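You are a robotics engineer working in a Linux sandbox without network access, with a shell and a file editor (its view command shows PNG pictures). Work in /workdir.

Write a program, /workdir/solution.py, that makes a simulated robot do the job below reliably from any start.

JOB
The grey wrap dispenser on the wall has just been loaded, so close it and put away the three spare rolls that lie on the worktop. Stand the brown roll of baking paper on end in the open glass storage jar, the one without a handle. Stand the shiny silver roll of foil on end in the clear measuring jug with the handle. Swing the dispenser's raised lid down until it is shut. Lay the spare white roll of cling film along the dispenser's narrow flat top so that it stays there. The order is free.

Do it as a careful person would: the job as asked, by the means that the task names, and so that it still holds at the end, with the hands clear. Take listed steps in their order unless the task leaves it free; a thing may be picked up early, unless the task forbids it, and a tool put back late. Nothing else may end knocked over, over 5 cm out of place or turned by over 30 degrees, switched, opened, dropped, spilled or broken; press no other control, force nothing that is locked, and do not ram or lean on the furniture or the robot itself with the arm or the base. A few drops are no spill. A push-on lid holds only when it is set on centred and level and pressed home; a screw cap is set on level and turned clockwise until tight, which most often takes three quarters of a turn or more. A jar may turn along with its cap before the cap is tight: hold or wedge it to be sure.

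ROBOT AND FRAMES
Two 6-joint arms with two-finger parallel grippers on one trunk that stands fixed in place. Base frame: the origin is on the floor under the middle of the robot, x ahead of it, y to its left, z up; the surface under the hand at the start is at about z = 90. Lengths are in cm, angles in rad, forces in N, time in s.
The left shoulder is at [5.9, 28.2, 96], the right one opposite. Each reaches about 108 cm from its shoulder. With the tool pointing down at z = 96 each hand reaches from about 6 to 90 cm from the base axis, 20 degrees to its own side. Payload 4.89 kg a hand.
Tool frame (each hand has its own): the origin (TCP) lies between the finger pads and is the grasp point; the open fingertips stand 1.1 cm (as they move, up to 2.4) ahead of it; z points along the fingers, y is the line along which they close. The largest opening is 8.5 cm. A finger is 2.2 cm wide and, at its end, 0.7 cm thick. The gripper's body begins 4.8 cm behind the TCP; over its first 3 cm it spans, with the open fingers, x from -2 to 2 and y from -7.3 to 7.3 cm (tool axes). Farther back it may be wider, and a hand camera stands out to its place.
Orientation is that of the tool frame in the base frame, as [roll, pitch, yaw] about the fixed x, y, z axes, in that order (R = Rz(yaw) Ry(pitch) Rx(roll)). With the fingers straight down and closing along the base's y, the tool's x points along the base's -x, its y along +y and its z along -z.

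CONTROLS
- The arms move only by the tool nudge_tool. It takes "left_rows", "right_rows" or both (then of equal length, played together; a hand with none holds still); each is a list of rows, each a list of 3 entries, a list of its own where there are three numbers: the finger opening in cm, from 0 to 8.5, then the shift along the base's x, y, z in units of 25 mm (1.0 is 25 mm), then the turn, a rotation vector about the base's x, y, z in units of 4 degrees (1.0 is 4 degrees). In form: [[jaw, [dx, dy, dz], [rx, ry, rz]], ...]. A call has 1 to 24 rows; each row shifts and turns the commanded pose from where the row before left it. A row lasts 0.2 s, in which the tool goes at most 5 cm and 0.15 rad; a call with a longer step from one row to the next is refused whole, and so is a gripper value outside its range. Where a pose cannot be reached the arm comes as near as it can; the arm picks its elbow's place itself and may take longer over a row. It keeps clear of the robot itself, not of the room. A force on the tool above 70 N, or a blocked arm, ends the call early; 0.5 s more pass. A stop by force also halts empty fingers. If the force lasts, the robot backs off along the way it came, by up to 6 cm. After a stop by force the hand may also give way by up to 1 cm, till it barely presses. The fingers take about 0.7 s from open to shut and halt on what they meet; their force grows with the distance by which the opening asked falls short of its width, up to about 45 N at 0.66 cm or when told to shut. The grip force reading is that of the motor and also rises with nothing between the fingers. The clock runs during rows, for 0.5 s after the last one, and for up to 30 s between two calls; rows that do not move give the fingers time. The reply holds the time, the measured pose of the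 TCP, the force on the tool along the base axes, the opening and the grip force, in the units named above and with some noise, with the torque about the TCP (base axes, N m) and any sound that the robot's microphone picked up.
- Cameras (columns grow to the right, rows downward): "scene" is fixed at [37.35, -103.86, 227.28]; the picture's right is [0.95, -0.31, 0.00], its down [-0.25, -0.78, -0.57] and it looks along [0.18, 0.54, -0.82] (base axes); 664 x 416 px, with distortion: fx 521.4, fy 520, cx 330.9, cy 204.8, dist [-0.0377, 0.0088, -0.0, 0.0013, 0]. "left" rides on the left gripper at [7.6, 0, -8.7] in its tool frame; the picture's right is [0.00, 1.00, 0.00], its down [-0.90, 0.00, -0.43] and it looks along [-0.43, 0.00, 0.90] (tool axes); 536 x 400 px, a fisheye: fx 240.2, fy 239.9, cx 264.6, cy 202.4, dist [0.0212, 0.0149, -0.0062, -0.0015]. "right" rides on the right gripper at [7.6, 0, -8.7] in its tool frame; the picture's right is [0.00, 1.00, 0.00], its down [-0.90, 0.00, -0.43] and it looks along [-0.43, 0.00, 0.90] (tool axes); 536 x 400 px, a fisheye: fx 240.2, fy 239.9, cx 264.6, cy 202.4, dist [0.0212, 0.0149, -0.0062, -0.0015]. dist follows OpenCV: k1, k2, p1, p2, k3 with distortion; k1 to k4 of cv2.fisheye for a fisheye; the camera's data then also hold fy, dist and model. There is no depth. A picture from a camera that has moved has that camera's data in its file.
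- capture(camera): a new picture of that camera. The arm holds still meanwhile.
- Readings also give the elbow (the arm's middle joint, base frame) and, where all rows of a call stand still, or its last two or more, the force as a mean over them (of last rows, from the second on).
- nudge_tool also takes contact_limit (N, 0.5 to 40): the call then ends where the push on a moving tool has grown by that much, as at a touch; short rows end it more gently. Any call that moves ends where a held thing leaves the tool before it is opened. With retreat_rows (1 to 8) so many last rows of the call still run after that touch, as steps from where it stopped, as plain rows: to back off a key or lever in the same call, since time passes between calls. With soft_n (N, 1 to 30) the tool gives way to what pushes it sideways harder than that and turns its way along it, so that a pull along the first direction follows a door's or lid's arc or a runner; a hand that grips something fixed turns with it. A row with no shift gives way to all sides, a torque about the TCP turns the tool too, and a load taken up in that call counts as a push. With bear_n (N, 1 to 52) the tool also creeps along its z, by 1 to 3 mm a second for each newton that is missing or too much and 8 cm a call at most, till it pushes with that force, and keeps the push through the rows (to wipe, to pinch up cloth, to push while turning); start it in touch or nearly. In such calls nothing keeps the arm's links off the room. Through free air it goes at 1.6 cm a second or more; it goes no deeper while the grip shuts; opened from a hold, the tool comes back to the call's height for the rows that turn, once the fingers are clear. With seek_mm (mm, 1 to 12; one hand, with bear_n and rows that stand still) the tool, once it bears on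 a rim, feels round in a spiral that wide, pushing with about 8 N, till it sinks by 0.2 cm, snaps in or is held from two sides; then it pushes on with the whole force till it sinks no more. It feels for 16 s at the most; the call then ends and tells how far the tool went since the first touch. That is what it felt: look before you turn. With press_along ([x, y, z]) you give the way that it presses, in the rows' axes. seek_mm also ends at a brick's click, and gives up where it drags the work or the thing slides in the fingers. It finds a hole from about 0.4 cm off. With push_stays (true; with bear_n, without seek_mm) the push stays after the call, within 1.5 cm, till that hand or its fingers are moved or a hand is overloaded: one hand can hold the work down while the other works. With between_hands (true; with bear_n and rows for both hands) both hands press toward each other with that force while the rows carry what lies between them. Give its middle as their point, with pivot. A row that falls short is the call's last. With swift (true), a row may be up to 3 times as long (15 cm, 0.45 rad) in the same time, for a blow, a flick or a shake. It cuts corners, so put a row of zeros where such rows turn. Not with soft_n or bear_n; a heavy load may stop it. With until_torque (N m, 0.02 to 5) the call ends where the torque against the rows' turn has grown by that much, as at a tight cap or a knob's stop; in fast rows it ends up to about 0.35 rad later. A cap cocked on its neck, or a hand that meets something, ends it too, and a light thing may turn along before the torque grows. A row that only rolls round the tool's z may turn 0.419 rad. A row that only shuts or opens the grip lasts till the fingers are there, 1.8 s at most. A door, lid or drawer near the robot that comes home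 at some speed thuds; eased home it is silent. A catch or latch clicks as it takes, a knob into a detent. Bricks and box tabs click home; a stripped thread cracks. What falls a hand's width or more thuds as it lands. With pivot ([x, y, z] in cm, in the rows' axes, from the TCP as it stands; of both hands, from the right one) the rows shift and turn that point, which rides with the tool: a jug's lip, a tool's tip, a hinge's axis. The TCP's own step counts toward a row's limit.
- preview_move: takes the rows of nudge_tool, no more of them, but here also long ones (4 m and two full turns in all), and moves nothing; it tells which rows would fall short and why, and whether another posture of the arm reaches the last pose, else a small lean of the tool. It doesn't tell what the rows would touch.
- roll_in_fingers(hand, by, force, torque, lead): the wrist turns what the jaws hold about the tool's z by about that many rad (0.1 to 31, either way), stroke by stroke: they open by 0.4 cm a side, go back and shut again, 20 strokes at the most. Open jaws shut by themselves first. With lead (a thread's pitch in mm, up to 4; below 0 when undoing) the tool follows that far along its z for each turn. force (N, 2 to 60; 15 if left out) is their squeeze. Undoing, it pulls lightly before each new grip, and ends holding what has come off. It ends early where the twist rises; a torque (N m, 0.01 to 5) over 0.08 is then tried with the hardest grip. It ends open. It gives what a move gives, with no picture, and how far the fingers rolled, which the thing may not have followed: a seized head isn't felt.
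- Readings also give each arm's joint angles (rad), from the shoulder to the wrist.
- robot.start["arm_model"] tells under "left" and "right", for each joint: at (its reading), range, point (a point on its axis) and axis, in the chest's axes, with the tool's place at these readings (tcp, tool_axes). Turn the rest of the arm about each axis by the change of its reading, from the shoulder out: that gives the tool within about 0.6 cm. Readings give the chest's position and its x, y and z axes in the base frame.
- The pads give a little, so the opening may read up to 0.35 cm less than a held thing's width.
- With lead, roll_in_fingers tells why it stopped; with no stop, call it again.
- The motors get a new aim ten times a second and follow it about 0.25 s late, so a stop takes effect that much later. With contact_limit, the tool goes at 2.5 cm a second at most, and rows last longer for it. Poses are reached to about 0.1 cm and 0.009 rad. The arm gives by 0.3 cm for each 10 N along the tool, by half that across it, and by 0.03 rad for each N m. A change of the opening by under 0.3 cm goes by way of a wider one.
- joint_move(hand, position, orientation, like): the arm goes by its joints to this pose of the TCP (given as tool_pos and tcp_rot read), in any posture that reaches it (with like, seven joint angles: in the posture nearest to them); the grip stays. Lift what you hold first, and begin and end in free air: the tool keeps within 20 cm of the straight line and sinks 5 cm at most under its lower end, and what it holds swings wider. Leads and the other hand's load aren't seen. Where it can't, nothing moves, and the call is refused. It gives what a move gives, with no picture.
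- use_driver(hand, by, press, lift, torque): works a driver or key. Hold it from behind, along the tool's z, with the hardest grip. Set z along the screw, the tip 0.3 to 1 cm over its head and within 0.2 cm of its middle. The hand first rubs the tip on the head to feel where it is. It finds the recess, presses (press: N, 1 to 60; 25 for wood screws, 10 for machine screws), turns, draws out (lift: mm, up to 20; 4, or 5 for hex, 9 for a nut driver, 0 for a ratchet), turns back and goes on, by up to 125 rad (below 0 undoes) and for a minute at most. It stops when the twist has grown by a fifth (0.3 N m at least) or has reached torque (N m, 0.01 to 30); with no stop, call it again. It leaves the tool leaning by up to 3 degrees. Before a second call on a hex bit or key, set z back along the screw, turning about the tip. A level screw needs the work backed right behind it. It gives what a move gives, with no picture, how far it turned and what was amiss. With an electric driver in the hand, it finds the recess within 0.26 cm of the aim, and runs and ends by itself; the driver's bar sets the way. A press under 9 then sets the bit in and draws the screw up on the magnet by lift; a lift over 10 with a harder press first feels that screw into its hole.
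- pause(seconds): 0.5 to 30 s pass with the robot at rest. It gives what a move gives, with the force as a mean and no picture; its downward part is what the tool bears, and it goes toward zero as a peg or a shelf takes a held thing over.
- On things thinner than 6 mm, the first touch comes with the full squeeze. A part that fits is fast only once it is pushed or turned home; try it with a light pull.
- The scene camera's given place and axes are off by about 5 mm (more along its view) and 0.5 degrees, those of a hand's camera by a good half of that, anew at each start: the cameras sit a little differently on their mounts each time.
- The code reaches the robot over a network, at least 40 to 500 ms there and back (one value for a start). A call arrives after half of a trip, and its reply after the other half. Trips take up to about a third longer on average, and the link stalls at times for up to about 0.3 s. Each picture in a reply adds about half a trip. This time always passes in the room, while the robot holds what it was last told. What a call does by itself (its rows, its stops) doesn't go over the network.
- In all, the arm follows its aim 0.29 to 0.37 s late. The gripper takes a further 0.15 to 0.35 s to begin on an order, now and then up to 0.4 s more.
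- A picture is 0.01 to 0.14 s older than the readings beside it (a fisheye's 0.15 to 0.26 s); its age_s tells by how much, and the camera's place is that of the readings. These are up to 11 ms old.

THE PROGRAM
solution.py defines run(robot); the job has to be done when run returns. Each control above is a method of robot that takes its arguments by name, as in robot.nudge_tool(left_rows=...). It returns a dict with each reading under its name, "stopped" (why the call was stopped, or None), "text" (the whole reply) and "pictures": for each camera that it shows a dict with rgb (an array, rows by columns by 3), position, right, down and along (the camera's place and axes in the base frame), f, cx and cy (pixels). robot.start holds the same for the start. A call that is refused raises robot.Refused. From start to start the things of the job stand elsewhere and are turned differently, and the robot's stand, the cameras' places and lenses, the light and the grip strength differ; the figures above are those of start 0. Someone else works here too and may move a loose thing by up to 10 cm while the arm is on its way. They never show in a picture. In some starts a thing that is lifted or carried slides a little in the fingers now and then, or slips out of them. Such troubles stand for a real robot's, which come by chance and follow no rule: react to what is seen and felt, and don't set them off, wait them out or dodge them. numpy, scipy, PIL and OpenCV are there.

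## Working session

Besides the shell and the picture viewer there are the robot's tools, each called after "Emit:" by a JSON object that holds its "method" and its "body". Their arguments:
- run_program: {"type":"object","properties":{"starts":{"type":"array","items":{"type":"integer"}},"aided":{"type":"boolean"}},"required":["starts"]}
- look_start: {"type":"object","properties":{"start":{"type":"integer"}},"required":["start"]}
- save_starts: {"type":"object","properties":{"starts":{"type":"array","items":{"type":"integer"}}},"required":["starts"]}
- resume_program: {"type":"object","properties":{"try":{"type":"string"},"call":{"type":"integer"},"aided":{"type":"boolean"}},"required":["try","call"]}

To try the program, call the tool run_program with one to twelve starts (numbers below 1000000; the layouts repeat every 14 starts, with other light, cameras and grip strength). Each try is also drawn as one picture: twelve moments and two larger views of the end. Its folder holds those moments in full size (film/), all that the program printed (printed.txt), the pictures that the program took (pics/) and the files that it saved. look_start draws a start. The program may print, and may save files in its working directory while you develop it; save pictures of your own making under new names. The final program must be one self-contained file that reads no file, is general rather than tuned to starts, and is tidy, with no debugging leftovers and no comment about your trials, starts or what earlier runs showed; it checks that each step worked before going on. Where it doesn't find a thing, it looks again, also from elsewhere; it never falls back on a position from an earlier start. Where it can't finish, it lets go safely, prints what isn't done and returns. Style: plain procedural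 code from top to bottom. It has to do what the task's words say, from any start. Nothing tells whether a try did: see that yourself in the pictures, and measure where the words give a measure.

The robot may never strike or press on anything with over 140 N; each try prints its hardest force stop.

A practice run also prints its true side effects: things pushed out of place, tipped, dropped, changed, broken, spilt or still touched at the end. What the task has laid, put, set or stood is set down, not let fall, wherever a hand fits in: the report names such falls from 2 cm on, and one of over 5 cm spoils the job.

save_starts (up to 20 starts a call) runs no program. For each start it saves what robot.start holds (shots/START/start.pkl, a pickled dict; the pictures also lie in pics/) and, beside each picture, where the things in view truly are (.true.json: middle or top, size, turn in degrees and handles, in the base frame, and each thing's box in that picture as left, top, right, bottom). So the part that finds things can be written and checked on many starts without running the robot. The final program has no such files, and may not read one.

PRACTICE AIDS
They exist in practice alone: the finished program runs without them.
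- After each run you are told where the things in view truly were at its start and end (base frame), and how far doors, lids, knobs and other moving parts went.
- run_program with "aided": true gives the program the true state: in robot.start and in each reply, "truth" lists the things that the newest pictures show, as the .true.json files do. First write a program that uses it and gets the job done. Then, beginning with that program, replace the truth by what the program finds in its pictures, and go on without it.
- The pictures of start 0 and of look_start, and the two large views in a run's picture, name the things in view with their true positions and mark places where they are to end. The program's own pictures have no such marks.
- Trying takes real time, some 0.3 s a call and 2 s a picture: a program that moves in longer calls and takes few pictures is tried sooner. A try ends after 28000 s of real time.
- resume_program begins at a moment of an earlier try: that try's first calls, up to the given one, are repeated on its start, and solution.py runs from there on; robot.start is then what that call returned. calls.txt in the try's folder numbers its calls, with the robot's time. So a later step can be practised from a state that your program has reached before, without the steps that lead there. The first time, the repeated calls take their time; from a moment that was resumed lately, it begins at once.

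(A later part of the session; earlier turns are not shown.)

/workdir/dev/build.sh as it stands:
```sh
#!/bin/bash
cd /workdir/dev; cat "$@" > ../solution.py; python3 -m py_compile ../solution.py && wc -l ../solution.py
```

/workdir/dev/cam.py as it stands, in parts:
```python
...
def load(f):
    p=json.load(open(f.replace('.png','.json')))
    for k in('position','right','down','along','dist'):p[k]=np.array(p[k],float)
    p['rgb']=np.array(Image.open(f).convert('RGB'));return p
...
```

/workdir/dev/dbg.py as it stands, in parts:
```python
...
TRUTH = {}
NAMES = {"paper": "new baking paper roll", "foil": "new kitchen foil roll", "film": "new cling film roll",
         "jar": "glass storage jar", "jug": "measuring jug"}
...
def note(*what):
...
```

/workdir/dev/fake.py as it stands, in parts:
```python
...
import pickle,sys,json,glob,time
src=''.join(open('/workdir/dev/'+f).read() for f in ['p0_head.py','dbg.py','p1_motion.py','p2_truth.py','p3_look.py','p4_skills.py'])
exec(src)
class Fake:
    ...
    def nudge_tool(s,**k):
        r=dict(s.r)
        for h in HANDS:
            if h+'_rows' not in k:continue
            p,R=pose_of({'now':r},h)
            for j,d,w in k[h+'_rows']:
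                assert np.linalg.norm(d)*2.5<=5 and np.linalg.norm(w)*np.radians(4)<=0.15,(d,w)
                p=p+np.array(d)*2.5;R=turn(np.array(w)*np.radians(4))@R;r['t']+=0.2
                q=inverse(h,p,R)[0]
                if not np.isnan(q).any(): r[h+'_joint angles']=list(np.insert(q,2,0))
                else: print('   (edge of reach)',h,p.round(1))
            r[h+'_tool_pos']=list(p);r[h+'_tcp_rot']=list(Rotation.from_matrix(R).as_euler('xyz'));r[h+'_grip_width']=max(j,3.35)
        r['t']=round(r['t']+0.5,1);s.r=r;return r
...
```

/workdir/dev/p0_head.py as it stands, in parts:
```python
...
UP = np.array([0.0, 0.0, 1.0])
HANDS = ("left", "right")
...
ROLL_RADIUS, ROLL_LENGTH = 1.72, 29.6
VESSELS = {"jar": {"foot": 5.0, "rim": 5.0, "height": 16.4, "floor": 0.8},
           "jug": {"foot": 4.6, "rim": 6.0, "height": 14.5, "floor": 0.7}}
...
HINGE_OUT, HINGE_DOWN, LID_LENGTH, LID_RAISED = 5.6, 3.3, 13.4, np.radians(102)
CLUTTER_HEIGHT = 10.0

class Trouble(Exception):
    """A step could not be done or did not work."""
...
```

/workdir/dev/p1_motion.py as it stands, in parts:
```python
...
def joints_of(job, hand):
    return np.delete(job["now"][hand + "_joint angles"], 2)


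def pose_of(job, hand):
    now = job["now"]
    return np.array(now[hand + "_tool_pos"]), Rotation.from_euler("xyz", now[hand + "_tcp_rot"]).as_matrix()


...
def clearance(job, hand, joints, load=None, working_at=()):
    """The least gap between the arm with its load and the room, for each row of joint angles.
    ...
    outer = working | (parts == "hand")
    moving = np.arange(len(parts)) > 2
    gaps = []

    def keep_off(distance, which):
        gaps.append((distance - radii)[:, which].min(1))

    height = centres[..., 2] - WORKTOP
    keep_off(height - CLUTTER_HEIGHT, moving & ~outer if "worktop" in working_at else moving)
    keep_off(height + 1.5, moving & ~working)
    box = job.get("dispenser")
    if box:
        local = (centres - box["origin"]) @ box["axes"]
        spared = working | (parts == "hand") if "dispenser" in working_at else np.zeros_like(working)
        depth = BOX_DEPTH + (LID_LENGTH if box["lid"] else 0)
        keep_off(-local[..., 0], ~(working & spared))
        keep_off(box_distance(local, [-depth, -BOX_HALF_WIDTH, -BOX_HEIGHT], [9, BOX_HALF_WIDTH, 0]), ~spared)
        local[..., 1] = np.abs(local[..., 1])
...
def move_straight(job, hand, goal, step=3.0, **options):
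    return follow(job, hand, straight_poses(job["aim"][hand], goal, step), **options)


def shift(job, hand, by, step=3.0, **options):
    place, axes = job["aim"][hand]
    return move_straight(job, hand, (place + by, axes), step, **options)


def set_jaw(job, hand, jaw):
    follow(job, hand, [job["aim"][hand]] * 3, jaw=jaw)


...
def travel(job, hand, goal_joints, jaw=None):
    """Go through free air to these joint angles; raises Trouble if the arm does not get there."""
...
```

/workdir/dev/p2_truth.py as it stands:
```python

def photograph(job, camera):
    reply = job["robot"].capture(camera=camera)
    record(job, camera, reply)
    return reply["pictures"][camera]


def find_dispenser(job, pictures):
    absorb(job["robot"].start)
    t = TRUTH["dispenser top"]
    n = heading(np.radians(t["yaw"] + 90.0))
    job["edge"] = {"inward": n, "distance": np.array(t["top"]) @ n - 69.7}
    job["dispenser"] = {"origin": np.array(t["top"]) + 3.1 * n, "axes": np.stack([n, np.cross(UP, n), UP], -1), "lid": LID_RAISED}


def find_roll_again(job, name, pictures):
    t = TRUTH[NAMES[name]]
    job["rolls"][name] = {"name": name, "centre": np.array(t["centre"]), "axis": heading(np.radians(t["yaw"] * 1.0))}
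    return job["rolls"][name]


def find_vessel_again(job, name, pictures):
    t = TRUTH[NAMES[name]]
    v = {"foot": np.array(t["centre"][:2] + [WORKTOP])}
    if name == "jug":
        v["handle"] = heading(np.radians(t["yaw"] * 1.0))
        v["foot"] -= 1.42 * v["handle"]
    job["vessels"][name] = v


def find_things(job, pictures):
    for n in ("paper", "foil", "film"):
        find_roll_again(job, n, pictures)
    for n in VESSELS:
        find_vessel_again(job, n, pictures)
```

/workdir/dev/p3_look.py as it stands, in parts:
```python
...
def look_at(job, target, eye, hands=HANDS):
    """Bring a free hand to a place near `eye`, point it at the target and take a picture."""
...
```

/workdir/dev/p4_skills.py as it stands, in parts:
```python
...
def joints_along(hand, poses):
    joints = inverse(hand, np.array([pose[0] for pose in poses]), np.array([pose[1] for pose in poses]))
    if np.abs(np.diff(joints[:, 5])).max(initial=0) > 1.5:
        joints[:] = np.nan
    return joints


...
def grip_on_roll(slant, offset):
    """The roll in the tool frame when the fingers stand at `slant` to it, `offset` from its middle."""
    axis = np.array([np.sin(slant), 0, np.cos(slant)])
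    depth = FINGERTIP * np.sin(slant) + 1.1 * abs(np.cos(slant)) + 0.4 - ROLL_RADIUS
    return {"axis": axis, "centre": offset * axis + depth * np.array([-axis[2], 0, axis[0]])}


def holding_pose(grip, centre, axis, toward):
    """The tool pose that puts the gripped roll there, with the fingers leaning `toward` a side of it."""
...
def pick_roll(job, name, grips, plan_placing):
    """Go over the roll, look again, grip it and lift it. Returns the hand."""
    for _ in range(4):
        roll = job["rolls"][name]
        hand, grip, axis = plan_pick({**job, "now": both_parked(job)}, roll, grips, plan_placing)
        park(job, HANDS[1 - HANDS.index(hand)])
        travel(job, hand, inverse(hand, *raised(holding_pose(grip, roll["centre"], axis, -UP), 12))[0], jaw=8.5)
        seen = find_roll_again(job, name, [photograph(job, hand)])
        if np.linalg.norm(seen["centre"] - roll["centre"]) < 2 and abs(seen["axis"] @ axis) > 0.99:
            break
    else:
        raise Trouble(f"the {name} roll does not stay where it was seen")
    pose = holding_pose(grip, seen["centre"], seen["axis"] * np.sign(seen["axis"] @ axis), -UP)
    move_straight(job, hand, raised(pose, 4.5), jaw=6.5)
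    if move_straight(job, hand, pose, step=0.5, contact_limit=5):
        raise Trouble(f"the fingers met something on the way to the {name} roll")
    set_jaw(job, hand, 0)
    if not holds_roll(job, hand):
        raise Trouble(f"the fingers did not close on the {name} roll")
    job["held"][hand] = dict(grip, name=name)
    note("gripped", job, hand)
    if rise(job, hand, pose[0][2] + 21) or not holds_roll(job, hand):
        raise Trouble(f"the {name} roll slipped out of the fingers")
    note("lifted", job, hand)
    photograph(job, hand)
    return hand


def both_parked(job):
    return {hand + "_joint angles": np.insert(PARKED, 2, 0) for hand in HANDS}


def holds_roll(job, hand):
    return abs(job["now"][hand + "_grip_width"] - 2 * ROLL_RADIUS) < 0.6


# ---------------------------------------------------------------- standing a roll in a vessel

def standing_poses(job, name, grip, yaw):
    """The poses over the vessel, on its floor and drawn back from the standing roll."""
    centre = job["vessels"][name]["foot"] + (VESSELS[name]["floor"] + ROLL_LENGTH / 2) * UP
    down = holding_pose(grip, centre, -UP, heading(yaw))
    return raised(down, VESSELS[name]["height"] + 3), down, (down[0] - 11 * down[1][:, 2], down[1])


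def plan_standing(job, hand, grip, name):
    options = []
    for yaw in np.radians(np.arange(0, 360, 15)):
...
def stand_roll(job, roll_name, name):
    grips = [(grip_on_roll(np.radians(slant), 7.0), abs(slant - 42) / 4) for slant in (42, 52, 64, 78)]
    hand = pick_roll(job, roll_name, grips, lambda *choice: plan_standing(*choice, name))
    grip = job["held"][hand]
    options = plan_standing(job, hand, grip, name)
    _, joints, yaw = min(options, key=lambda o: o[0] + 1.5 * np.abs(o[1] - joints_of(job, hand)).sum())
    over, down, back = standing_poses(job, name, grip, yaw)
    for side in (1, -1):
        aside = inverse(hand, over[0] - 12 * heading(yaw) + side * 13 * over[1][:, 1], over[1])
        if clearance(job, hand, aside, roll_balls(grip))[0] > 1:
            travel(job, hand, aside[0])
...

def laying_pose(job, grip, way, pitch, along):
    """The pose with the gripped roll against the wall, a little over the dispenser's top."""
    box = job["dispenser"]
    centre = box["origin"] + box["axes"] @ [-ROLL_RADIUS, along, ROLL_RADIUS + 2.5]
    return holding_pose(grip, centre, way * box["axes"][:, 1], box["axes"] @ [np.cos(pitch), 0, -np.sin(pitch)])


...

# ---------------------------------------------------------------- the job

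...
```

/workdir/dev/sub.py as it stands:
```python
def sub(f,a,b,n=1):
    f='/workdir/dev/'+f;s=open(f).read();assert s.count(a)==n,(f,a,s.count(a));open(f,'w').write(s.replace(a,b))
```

Emit:
{"method": "run_program", "body": {"starts": [0,14], "aided": true}}

```text
start 0: the program ran to its end; ended at 44 s after 22 calls; force stops 0; side effects: none; picture: runs/012_start0/film.png
truly, at the start (base frame, cm): new baking paper roll middle [41.0, -27.0, 91.7], turned -176.0 degrees; glass storage jar middle [34.4, -8.7, 98.2], turned -93.0 degrees; new kitchen foil roll middle [45.0, -48.0, 91.7], turned -178.0 degrees; measuring jug middle [38.4, -58.7, 97.2], turned 7.0 degrees; dispenser lid middle [83.2, -34.3, 130.3], turned to 101.7 degrees (shut 0.0, open 102.0); new cling film roll middle [61.0, -37.0, 91.7], turned 0.0 degrees; dispenser top top [91.9, -34.3, 132.0], turned -90.0 degrees; lid middle [59.0, 15.0, 95.9], turned -84.0 degrees; food box middle [59.0, 15.0, 93.0], turned -84.0 degrees; sponge middle [62.0, 41.0, 91.6]; lunch box catch middle [70.3, 18.3, 94.4], turned to 0.0 degrees (shut 0.0, open 90.0); lunch box lid middle [77.7, 18.0, 96.7], turned to -0.0 degrees (shut 0.0, open 105.0); lunch box middle [78.0, 18.0, 92.1], turned -92.0 degrees; washing-up liquid middle [85.0, 43.0, 101.2], turned -85.0 degrees; bread roll middle [59.0, -3.0, 92.3]
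truly, at the end (base frame, cm): new baking paper roll middle [41.0, -27.0, 91.7], turned -176.0 degrees; glass storage jar middle [34.4, -8.7, 98.2], turned -93.0 degrees; new kitchen foil roll middle [44.9, -48.0, 91.7], turned 92.0 degrees; measuring jug middle [38.4, -58.7, 97.2], turned 7.0 degrees; dispenser lid middle [83.2, -34.3, 130.3], turned to 101.7 degrees (shut 0.0, open 102.0); new cling film roll middle [61.0, -37.0, 91.7], turned 0.0 degrees; dispenser top top [91.9, -34.3, 132.0], turned -90.0 degrees; cherry tomato middle [59.4, -64.1, 92.2], turned -10.0 degrees; cereal bowl middle [61.0, -65.0, 93.4], turned -90.0 degrees; cherry tomato middle [62.6, -64.1, 92.2], turned -50.0 degrees; cherry tomato middle [61.0, -66.9, 92.2], turned -90.0 degrees; lid middle [59.0, 15.0, 95.9], turned -84.0 degrees; food box middle [59.0, 15.0, 93.0], turned -84.0 degrees; sponge middle [62.0, 41.0, 91.6]; lunch box catch middle [70.3, 18.3, 94.4], turned to 0.0 degrees (shut 0.0, open 90.0); lemon middle [78.0, -62.0, 92.8], turned -65.0 degrees
truly, parts that move: dispenser lid turns from 0 (shut) to 102 (open) degrees: 101.7 at the start, 101.7 to 101.7 on the way, 101.7 at the end; lunch box catch turns from 0 (shut) to 90 (open) degrees: 0 at the start, 0 to 0 on the way, 0 at the end; lunch box lid turns from 0 (shut) to 105 (open) degrees: -0 at the start, -0 to -0 on the way, -0 at the end
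3.45 3.55 3.0 9.0
3.35 3.5 7.4 12.7
  up t=17.8 right [ 47.1 -47.9 104.2] w=3.5 inhand err [ 0.1 -0.   0.1] tilt 90 7.3
3.1 3.36 14.8 25.2
  up t=30.4 right [ 46.9 -47.8 103.7] w=3.36 inhand err [0.  0.1 0.2] tilt 90 14.8
3.35 3.42 2.4 38.5

start 14: the program ran to its end; ended at 57 s after 32 calls; force stops 0; side effects: none; picture: runs/012_start14/film.png
truly, at the start (base frame, cm): new baking paper roll middle [41.0, -27.0, 91.7], turned -176.0 degrees; glass storage jar middle [34.4, -8.7, 98.2], turned -93.0 degrees; new kitchen foil roll middle [45.0, -48.0, 91.7], turned -178.0 degrees; measuring jug middle [38.4, -58.7, 97.2], turned 7.0 degrees; dispenser lid middle [83.2, -34.3, 130.3], turned to 101.7 degrees (shut 0.0, open 102.0); new cling film roll middle [61.0, -37.0, 91.7], turned 0.0 degrees; dispenser top top [91.9, -34.3, 132.0], turned -90.0 degrees; lid middle [59.0, 15.0, 95.9], turned -84.0 degrees; food box middle [59.0, 15.0, 93.0], turned -84.0 degrees; sponge middle [62.0, 41.0, 91.6]; lunch box catch middle [70.3, 18.3, 94.4], turned to 0.0 degrees (shut 0.0, open 90.0); lunch box lid middle [77.7, 18.0, 96.7], turned to -0.0 degrees (shut 0.0, open 105.0); lunch box middle [78.0, 18.0, 92.1], turned -92.0 degrees; washing-up liquid middle [85.0, 43.0, 101.2], turned -85.0 degrees; bread roll middle [59.0, -3.0, 92.3]
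truly, at the end (base frame, cm): new baking paper roll middle [41.0, -27.0, 91.7], turned -176.0 degrees; glass storage jar middle [34.4, -8.7, 98.2], turned -93.0 degrees; new kitchen foil roll middle [45.0, -48.0, 91.7], turned 97.0 degrees; measuring jug middle [38.4, -58.7, 97.2], turned 7.0 degrees; dispenser lid middle [83.2, -34.3, 130.3], turned to 101.7 degrees (shut 0.0, open 102.0); new cling film roll middle [61.0, -37.0, 91.7], turned 0.0 degrees; dispenser top top [91.9, -34.3, 132.0], turned -90.0 degrees; cherry tomato middle [59.4, -64.1, 92.2], turned -10.0 degrees; cereal bowl middle [61.0, -65.0, 93.4], turned -90.0 degrees; cherry tomato middle [62.6, -64.1, 92.2], turned -50.0 degrees; cherry tomato middle [61.0, -66.9, 92.2], turned -90.0 degrees; lid middle [59.0, 15.0, 95.9], turned -84.0 degrees; top right kitchen unit drawer middle [52.0, -44.5, 77.7], slid to 0.0 (shut 0.0, open 57.5); food box middle [59.0, 15.0, 93.0], turned -84.0 degrees; sponge middle [62.0, 41.0, 91.6]; lunch box catch middle [70.3, 18.3, 94.4], turned to 0.0 degrees (shut 0.0, open 90.0)
truly, parts that move: dispenser lid turns from 0 (shut) to 102 (open) degrees: 101.7 at the start, 101.7 to 101.7 on the way, 101.7 at the end; lunch box catch turns from 0 (shut) to 90 (open) degrees: 0 at the start, 0 to 0 on the way, 0 at the end; lunch box lid turns from 0 (shut) to 105 (open) degrees: -0 at the start, -0 to -0 on the way, -0 at the end; top right kitchen unit drawer slides from 0 (shut) to 575 (open) mm: 0 at the start, 0 to 0 on the way, 0 at the end; second right kitchen unit drawer slides from 0 (shut) to 575 (open) mm: 0 at the start, 0 to 0 on the way, 0 at the end
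3.45 3.5 3.3 8.2
  up t=13.1 right [ 47.  -47.9 104. ] w=3.5 inhand err [-0.  0.  0.] tilt 91 3.5
3.35 3.52 5.4 20.0
  up t=24.9 right [ 47.  -48.  104.1] w=3.52 inhand err [ 0. -0. -0.] tilt 90 5.0
3.0 3.43 13.5 31.7
  up t=36.6 right [ 47.  -48.  103.9] w=3.43 inhand err [-0.  -0.   0.1] tilt 90 13.2
3.35 3.47 5.4 43.4
  up t=48.3 right [ 47.  -47.9 104. ] w=3.47 inhand err [ 0.  0. -0.] tilt 90 5.6
```

```bash
cd /workdir/dev; python3 - <<'E'
from sub import sub
sub('p0_head.py','''VESSELS = {''','''SQUEEZE = {"paper": 22.0, "foil": 11.0, "film": 30.0}  # N; the foil roll dents easily
VESSELS = {''')
sub('p4_skills.py','''    set_jaw(job, hand, 0)
    if not holds_roll(job, hand):
        raise Trouble(f"the fingers did not close on the {name} roll")
''','''    squeeze(job, hand, SQUEEZE[name])
    if not holds_roll(job, hand):
        raise Trouble(f"the fingers did not close on the {name} roll")
''')
sub('p4_skills.py','''def holds_roll(job, hand):
    return abs(job["now"][hand + "_grip_width"] - 2 * ROLL_RADIUS) < 0.6
''','''def holds_roll(job, hand):
    width = job["now"][hand + "_grip_width"]
    return abs(width - 2 * ROLL_RADIUS) < 0.6 and job["now"][hand + "_finger_force"] > 2.0


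def squeeze(job, hand, force):
    """Close on a roll by steps until the grip is near this force."""
    jaw = 2 * ROLL_RADIUS + 0.1 - force / 70
    for _ in range(4):
        set_jaw(job, hand, jaw)
        missing = force - job["now"][hand + "_finger_force"]
        if missing < 0.22 * force:
            return
        jaw -= missing / 55
''')
sub('p4_skills.py','''    grips = [(grip_on_roll(np.radians(slant), 7.0), abs(slant - 42) / 4) for slant in (42, 52, 64, 78)]
''','''    offset = VESSELS[name]["height"] - VESSELS[name]["floor"] - ROLL_LENGTH / 2 + 3.7
    grips = [(grip_on_roll(np.radians(slant), offset), abs(slant - 42) / 4) for slant in (42, 52, 64, 78)]
''')
sub('fake.py',"r[h+'_grip_width']=max(j,3.35)","r[h+'_grip_width']=max(j,3.45);r[h+'_finger_force']=max(0,3.5-j)*55")
E
python3 fake.py 0 1 2 3 4 6 7 8 9 10 11 12 13 2>&1 | grep -E "====|TROUBLE|laying|cpu|Error|stood|edge"
```

```text
========= 0
laying [-1.    0.35  0.  ] [-0.    0.    0.98]
stood t=129.2 right [ 45.1 -56.7 119.4] w=8.5
stood t=173.0 right [ 40.3 -14.6 121.3] w=8.5
cpu 3.2
========= 1
laying [-1.    0.35  0.  ] [-0.    0.    0.98]
stood t=128.3 right [ 44.6 -74.1 119.4] w=8.5
stood t=172.7 right [ 43.4 -10.4 121.3] w=8.5
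cpu 2.6
========= 2
laying [-1.    0.35  0.  ] [-0.    0.    0.98]
stood t=123.8 left [ 37.4 -10.8 118. ] w=8.5
stood t=166.5 left [ 45.9  44.2 121.3] w=8.5
cpu 3.7
========= 3
laying [-1.    0.35  0.  ] [-0.    0.    0.98]
stood t=140.9 left [ 39.7  25.  119.4] w=8.5
stood t=184.0 left [ 42.7  71.8 121.3] w=8.5
cpu 3.3
========= 4
laying [1.   0.35 0.  ] [-0.    0.    0.98]
stood t=125.3 left [ 32.5  -3.6 119.4] w=8.5
stood t=167.2 left [ 37.9  51.2 121.3] w=8.5
cpu 3.8
========= 6
laying [1.   0.35 0.  ] [-0.    0.    0.98]
stood t=128.3 left [ 48.5   1.8 119.4] w=8.5
stood t=170.8 left [ 46.3  39.2 121.3] w=8.5
cpu 3.4
========= 7
TROUBLE no way to take the film roll and bring it to its place
stood t=80.5 right [ 51.9 -31.2 118. ] w=8.5
stood t=123.6 left [ 34.5   4.1 117.9] w=8.5
cpu 4.1
========= 8
laying [1.   0.35 0.  ] [-0.    0.    0.98]
stood t=127.5 left [ 45.2   8.5 119.4] w=8.5
stood t=175.6 left [ 49.9  42.7 115.4] w=8.5
cpu 4.4
========= 9
laying [1.   0.35 0.  ] [-0.    0.    0.98]
stood t=129.1 left [ 48.3  17.7 119.4] w=8.5
stood t=172.0 left [ 55.6  63.8 121.3] w=8.5
cpu 3.4
========= 10
laying [-1.    0.35  0.  ] [-0.    0.    0.98]
stood t=131.9 left [ 67.7  29.5 118. ] w=8.5
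stood t=174.8 left [ 25.9  85.6 121.3] w=8.5
cpu 2.8
========= 11
laying [-1.    0.35  0.  ] [-0.    0.    0.98]
stood t=123.8 left [ 53.3  -4.8 119.4] w=8.5
stood t=166.3 left [ 37.5  43.2 121.3] w=8.5
cpu 2.5
========= 12
laying [1.   0.35 0.  ] [-0.    0.    0.98]
stood t=129.1 left [ 42.9  -2.3 119.4] w=8.5
stood t=172.2 left [ 49.1  70.3 121.3] w=8.5
cpu 2.8
========= 13
laying [-1.    0.35  0.  ] [-0.    0.    0.98]
stood t=128.7 right [ 56.8 -75.5 118. ] w=8.5
stood t=170.4 right [ 45.7   4.  121.3] w=8.5
cpu 2.7
```

```bash
cd /workdir/dev; cat > /tmp/t.py <<'E'
import json,glob
src=''.join(open('/workdir/dev/'+f).read() for f in ['p0_head.py','dbg.py','p1_motion.py','p2_truth.py','p3_look.py','p4_skills.py'])
exec(src)
import warnings;warnings.filterwarnings('ignore')
for n in [0,1,2,3,4,6,7,8,9,10,11,12,13]:
    T={}
    for m in (n,n+14,n+28,n+42):
      for f in glob.glob(f'/workdir/shots/{m}/pics/*.true.json'):
        for t in json.load(open(f))['things']:T[t['name']]=t
    print(n,T['dispenser top']['top'],T['dispenser top']['yaw'],*[(k,T[v]['centre'][:2],T[v]['yaw']) for k,v in NAMES.items()])
    if n==7:T7=T
TRUTH.update(T7)
class R: start={}
job={"robot":R,"now":both_parked(None),"vessels":{},"rolls":{}}
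find_dispenser(job,[]);find_things(job,[]);job['dispenser']['lid']=0
inward=job["dispenser"]["axes"][:, 0]
for hand in HANDS:
 for slant,off in ((90,0),(90,8),(90,-8),(80,4),(80,8),(75,4),(75,8),(75,11),(70,8),(70,11),(65,10),(60,10)):
  grip=grip_on_roll(np.radians(slant),off)
  for way,pitch,along in itertools.product((1,-1),(20,10,3),(0,-3,3)):
    place, axes = laying_pose(job, grip, way, np.radians(pitch), along)
    joints = joints_along(hand, [(place - 12 * inward + UP, axes), (place + 0.6 * inward, axes), (place - 3 * UP, axes)])
    if not np.isnan(joints).any(): print(hand,slant,off,way,pitch,along,joints[1].round(2),clearance(job, hand, joints[::2], working_at=["dispenser"]).round(1))
E
python3 /tmp/t.py
```

```text
0 [91.9, -34.3, 132.0] -90.0 ('paper', [41.0, -27.0], -176.0) ('foil', [45.0, -48.0], -178.0) ('film', [61.0, -37.0], 0.0) ('jar', [34.4, -8.7], -93.0) ('jug', [38.4, -58.7], 7.0)
1 [96.9, -29.3, 132.0] -90.0 ('paper', [46.0, -22.0], -176.0) ('foil', [50.0, -43.0], -178.0) ('film', [66.0, -32.0], 0.0) ('jar', [36.1, -6.2], 148.0) ('jug', [36.1, -72.7], 95.0)
2 [91.9, 15.8, 132.0] -90.0 ('paper', [41.0, 23.0], -176.0) ('foil', [45.0, 2.0], -178.0) ('film', [61.0, 13.0], 0.0) ('jar', [40.0, 50.1], -74.0) ('jug', [29.5, -14.4], 64.0)
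3 [96.9, 50.7, 132.0] -90.0 ('paper', [46.0, 58.0], -176.0) ('foil', [50.0, 37.0], -178.0) ('film', [66.0, 48.0], 0.0) ('jar', [34.6, 74.0], 137.0) ('jug', [35.2, 19.1], 0.0)
4 [91.9, 35.8, 132.0] -90.0 ('paper', [41.0, 43.0], -176.0) ('foil', [45.0, 22.0], -178.0) ('film', [61.0, 33.0], 0.0) ('jar', [30.6, 55.4], -52.0) ('jug', [37.1, -10.0], -161.0)
6 [91.9, 20.8, 132.0] -90.0 ('paper', [41.0, 28.0], -176.0) ('foil', [45.0, 7.0], -178.0) ('film', [61.0, 18.0], 0.0) ('jar', [42.1, 46.5], -154.0) ('jug', [42.6, -2.4], 1.0)
7 [101.9, -4.3, 132.0] -90.0 ('paper', [51.0, 3.0], -176.0) ('foil', [55.0, -18.0], -178.0) ('film', [71.0, -7.0], 0.0) ('jar', [37.4, 14.8], -22.0) ('jug', [45.7, -40.4], -151.0)
8 [91.9, 35.8, 132.0] -90.0 ('paper', [41.0, 43.0], -176.0) ('foil', [45.0, 22.0], -178.0) ('film', [61.0, 33.0], 0.0) ('jar', [43.9, 53.0], 175.0) ('jug', [36.7, 5.0], 149.0)
9 [96.9, 40.8, 132.0] -90.0 ('paper', [46.0, 48.0], -176.0) ('foil', [50.0, 27.0], -178.0) ('film', [66.0, 38.0], 0.0) ('jar', [49.7, 69.7], -45.0) ('jug', [40.6, 12.2], -108.0)
10 [82.1, 90.3, 132.0] -45.0 ('paper', [41.0, 59.4], -131.0) ('foil', [58.7, 47.4], -133.0) ('film', [62.2, 66.5], 45.0) ('jar', [17.5, 85.6], 134.0) ('jug', [66.5, 19.4], -24.0)
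11 [91.9, 15.8, 132.0] -90.0 ('paper', [41.0, 23.0], -176.0) ('foil', [45.0, 2.0], -180.0) ('film', [61.0, 13.0], 0.0) ('jar', [31.6, 49.1], 70.0) ('jug', [46.3, -9.8], 140.0)
12 [96.9, 40.8, 132.0] -90.0 ('paper', [46.0, 48.0], -176.0) ('foil', [50.0, 27.0], -178.0) ('film', [66.0, 38.0], 0.0) ('jar', [41.8, 74.5], -11.0) ('jug', [36.8, -5.7], 36.0)
13 [101.9, -34.3, 132.0] -90.0 ('paper', [51.0, -27.0], -176.0) ('foil', [55.0, -48.0], -178.0) ('film', [71.0, -37.0], 0.0) ('jar', [51.6, 9.9], -128.0) ('jug', [47.1, -79.6], 143.0)
right 80 8 1 3 -3 [0.12 1.05 0.26 2.82 1.52 1.58] [ 3.7 -0.9]
right 75 8 1 10 -3 [0.09 1.04 0.19 2.63 1.4  1.59] [ 4.  -0.5]
right 75 8 1 3 -3 [0.09 1.03 0.29 2.84 1.4  1.58] [ 3.8 -0.8]
right 75 11 1 10 0 [0.09 1.04 0.19 2.63 1.4  1.59] [ 4.  -0.5]
right 75 11 1 10 -3 [0.05 0.97 0.32 2.69 1.36 1.58] [4.2 0. ]
right 75 11 1 3 0 [0.09 1.03 0.29 2.84 1.4  1.58] [ 3.8 -0.8]
right 75 11 1 3 -3 [0.05 0.98 0.39 2.89 1.36 1.57] [ 4.  -0.3]
right 70 8 1 10 -3 [0.07 1.04 0.19 2.63 1.29 1.58] [ 4.  -0.5]
right 70 8 1 3 -3 [0.07 1.04 0.28 2.84 1.29 1.57] [ 3.8 -0.8]
right 70 11 1 10 0 [0.07 1.04 0.19 2.63 1.29 1.58] [ 4.  -0.5]
right 70 11 1 10 -3 [0.03 0.98 0.31 2.69 1.25 1.58] [ 4.2 -0.1]
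right 70 11 1 3 0 [0.07 1.04 0.28 2.84 1.29 1.57] [ 3.8 -0.8]
right 70 11 1 3 -3 [0.03 0.99 0.38 2.88 1.25 1.57] [ 4.  -0.4]
right 65 10 1 10 -3 [0.01 1.03 0.22 2.65 1.15 1.57] [ 4.1 -0.4]
right 65 10 1 3 0 [0.05 1.09 0.17 2.78 1.19 1.57] [ 3.7 -1.2]
right 65 10 1 3 -3 [0.01 1.03 0.3  2.84 1.15 1.57] [ 3.8 -0.8]
right 60 10 1 3 -3 [-0.01  1.09  0.18  2.79  1.04  1.57] [ 3.7 -1.2]
```

```bash
cd /workdir/dev; python3 - <<'E'
from sub import sub
sub('p1_motion.py','''    keep_off(height - CLUTTER_HEIGHT, moving & ~outer if "worktop" in working_at else moving)
''','''    short = np.maximum(job["edge"]["distance"] - centres @ job["edge"]["inward"], 0)
    over_clutter = np.where(short > 0, np.hypot(short, np.maximum(height - CLUTTER_HEIGHT, 0)), height - CLUTTER_HEIGHT)
    keep_off(over_clutter, moving & ~outer if "worktop" in working_at else moving)
''')
s=open('p4_skills.py').read()
a=s.index('def laying_pose');b=s.index('# ---------------------------------------------------------------- the job')
s=s[:a]+'''def laying_pose(job, grip, way, along, out):
    """The pose with the gripped roll `out` from the wall and the lower finger just over the dispenser's top."""
    box = job["dispenser"]
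    centre = box["origin"] + box["axes"] @ [-out, along, ROLL_RADIUS + 2.0]
    leaning = box["axes"] @ [np.cos(LAYING_PITCH), 0, -np.sin(LAYING_PITCH)]
    return holding_pose(grip, centre, way * box["axes"][:, 1], leaning)


def plan_laying(job, hand, grip):
    inward = job["dispenser"]["axes"][:, 0]
    options = []
    for way, along, out in itertools.product((1, -1), (0, -3, 3), (0.7, 2.0, 2.9)):
        place, axes = laying_pose(job, grip, way, along, out)
        joints = joints_along(hand, [(place - 13 * inward + UP, axes), (place, axes), (place - inward - 2 * UP, axes)])
        if not np.isnan(joints).any() and clearance(job, hand, joints[::2], working_at=["dispenser"]).min() > 0.3:
            cost = 2 * out + abs(along) + 30 * max(0, 0.4 - joints[:, 2].min())
            options.append((cost, joints[0], (way, along, out)))
    return options


def lay_film(job):
    grips = [(grip_on_roll(np.radians(slant), offset), 1.5 * abs(offset) + (90 - slant) / 10)
             for slant, offset in ((90, 0), (90, 4), (90, -4), (78, 5), (78, 8), (76, 10.5))]
    hand = pick_roll(job, "film", grips, plan_laying)
    grip = job["held"][hand]
    inward = job["dispenser"]["axes"][:, 0]
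    options = plan_laying(job, hand, grip)
    _, joints, choice = min(options, key=lambda o: o[0] + 1.5 * np.abs(o[1] - joints_of(job, hand)).sum())
    note("laying", np.array(choice), grip["centre"])
    travel(job, hand, joints)
    note("before", job, hand)
    photograph(job, hand)
    photograph(job, "scene")
    place, axes = laying_pose(job, grip, *choice)
    move_straight(job, hand, (place - 4 * inward + UP, axes), step=1.5)
    touched = move_straight(job, hand, (place, axes), step=0.15, contact_limit=5)
    note("wall", job, hand, touched, pose_of(job, hand)[0] - place)
    if touched:
        shift(job, hand, -0.25 * inward)
    touched = shift(job, hand, -3.5 * UP, step=0.15, contact_limit=3)
    note("top", job, hand, touched, pose_of(job, hand)[0] - place)
    shift(job, hand, 0.35 * UP)
    set_jaw(job, hand, 4.2)
    del job["held"][hand]
    note("open", job, hand)
    photograph(job, hand)
    shift(job, hand, -3.5 * inward, step=0.08)
    note("drawn", job, hand)
    shift(job, hand, -12 * inward, step=2)
    box = job["dispenser"]
    look_at(job, box["origin"], box["origin"] - 35 * inward + 14 * UP, [hand])
    note("laid", job, hand)


'''+s[b:]
open('p4_skills.py','w').write(s)
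sub('p0_head.py','CLUTTER_HEIGHT = 10.0','LAYING_PITCH = np.radians(20)\nCLUTTER_HEIGHT = 10.0')
E
python3 fake.py 0 1 7 10 13 2>&1 | grep -E "====|TROUBLE|laying|cpu|Error|edge"; ./build.sh p0_head.py dbg.py p1_motion.py p2_truth.py p3_look.py p4_skills.py
```

```text
========= 0
laying [-1.   0.   0.7] [-0.    0.    0.98]
cpu 3.3
========= 1
laying [-1.   0.   0.7] [-0.    0.    0.98]
cpu 2.8
========= 7
laying [ 1.  -3.   2.9] [7.58 0.   2.8 ]
cpu 4.4
========= 10
laying [-1.   0.   0.7] [-0.    0.    0.98]
cpu 3.2
========= 13
laying [-1.   0.   0.7] [-0.    0.    0.98]
cpu 3.0
743 ../solution.py
```

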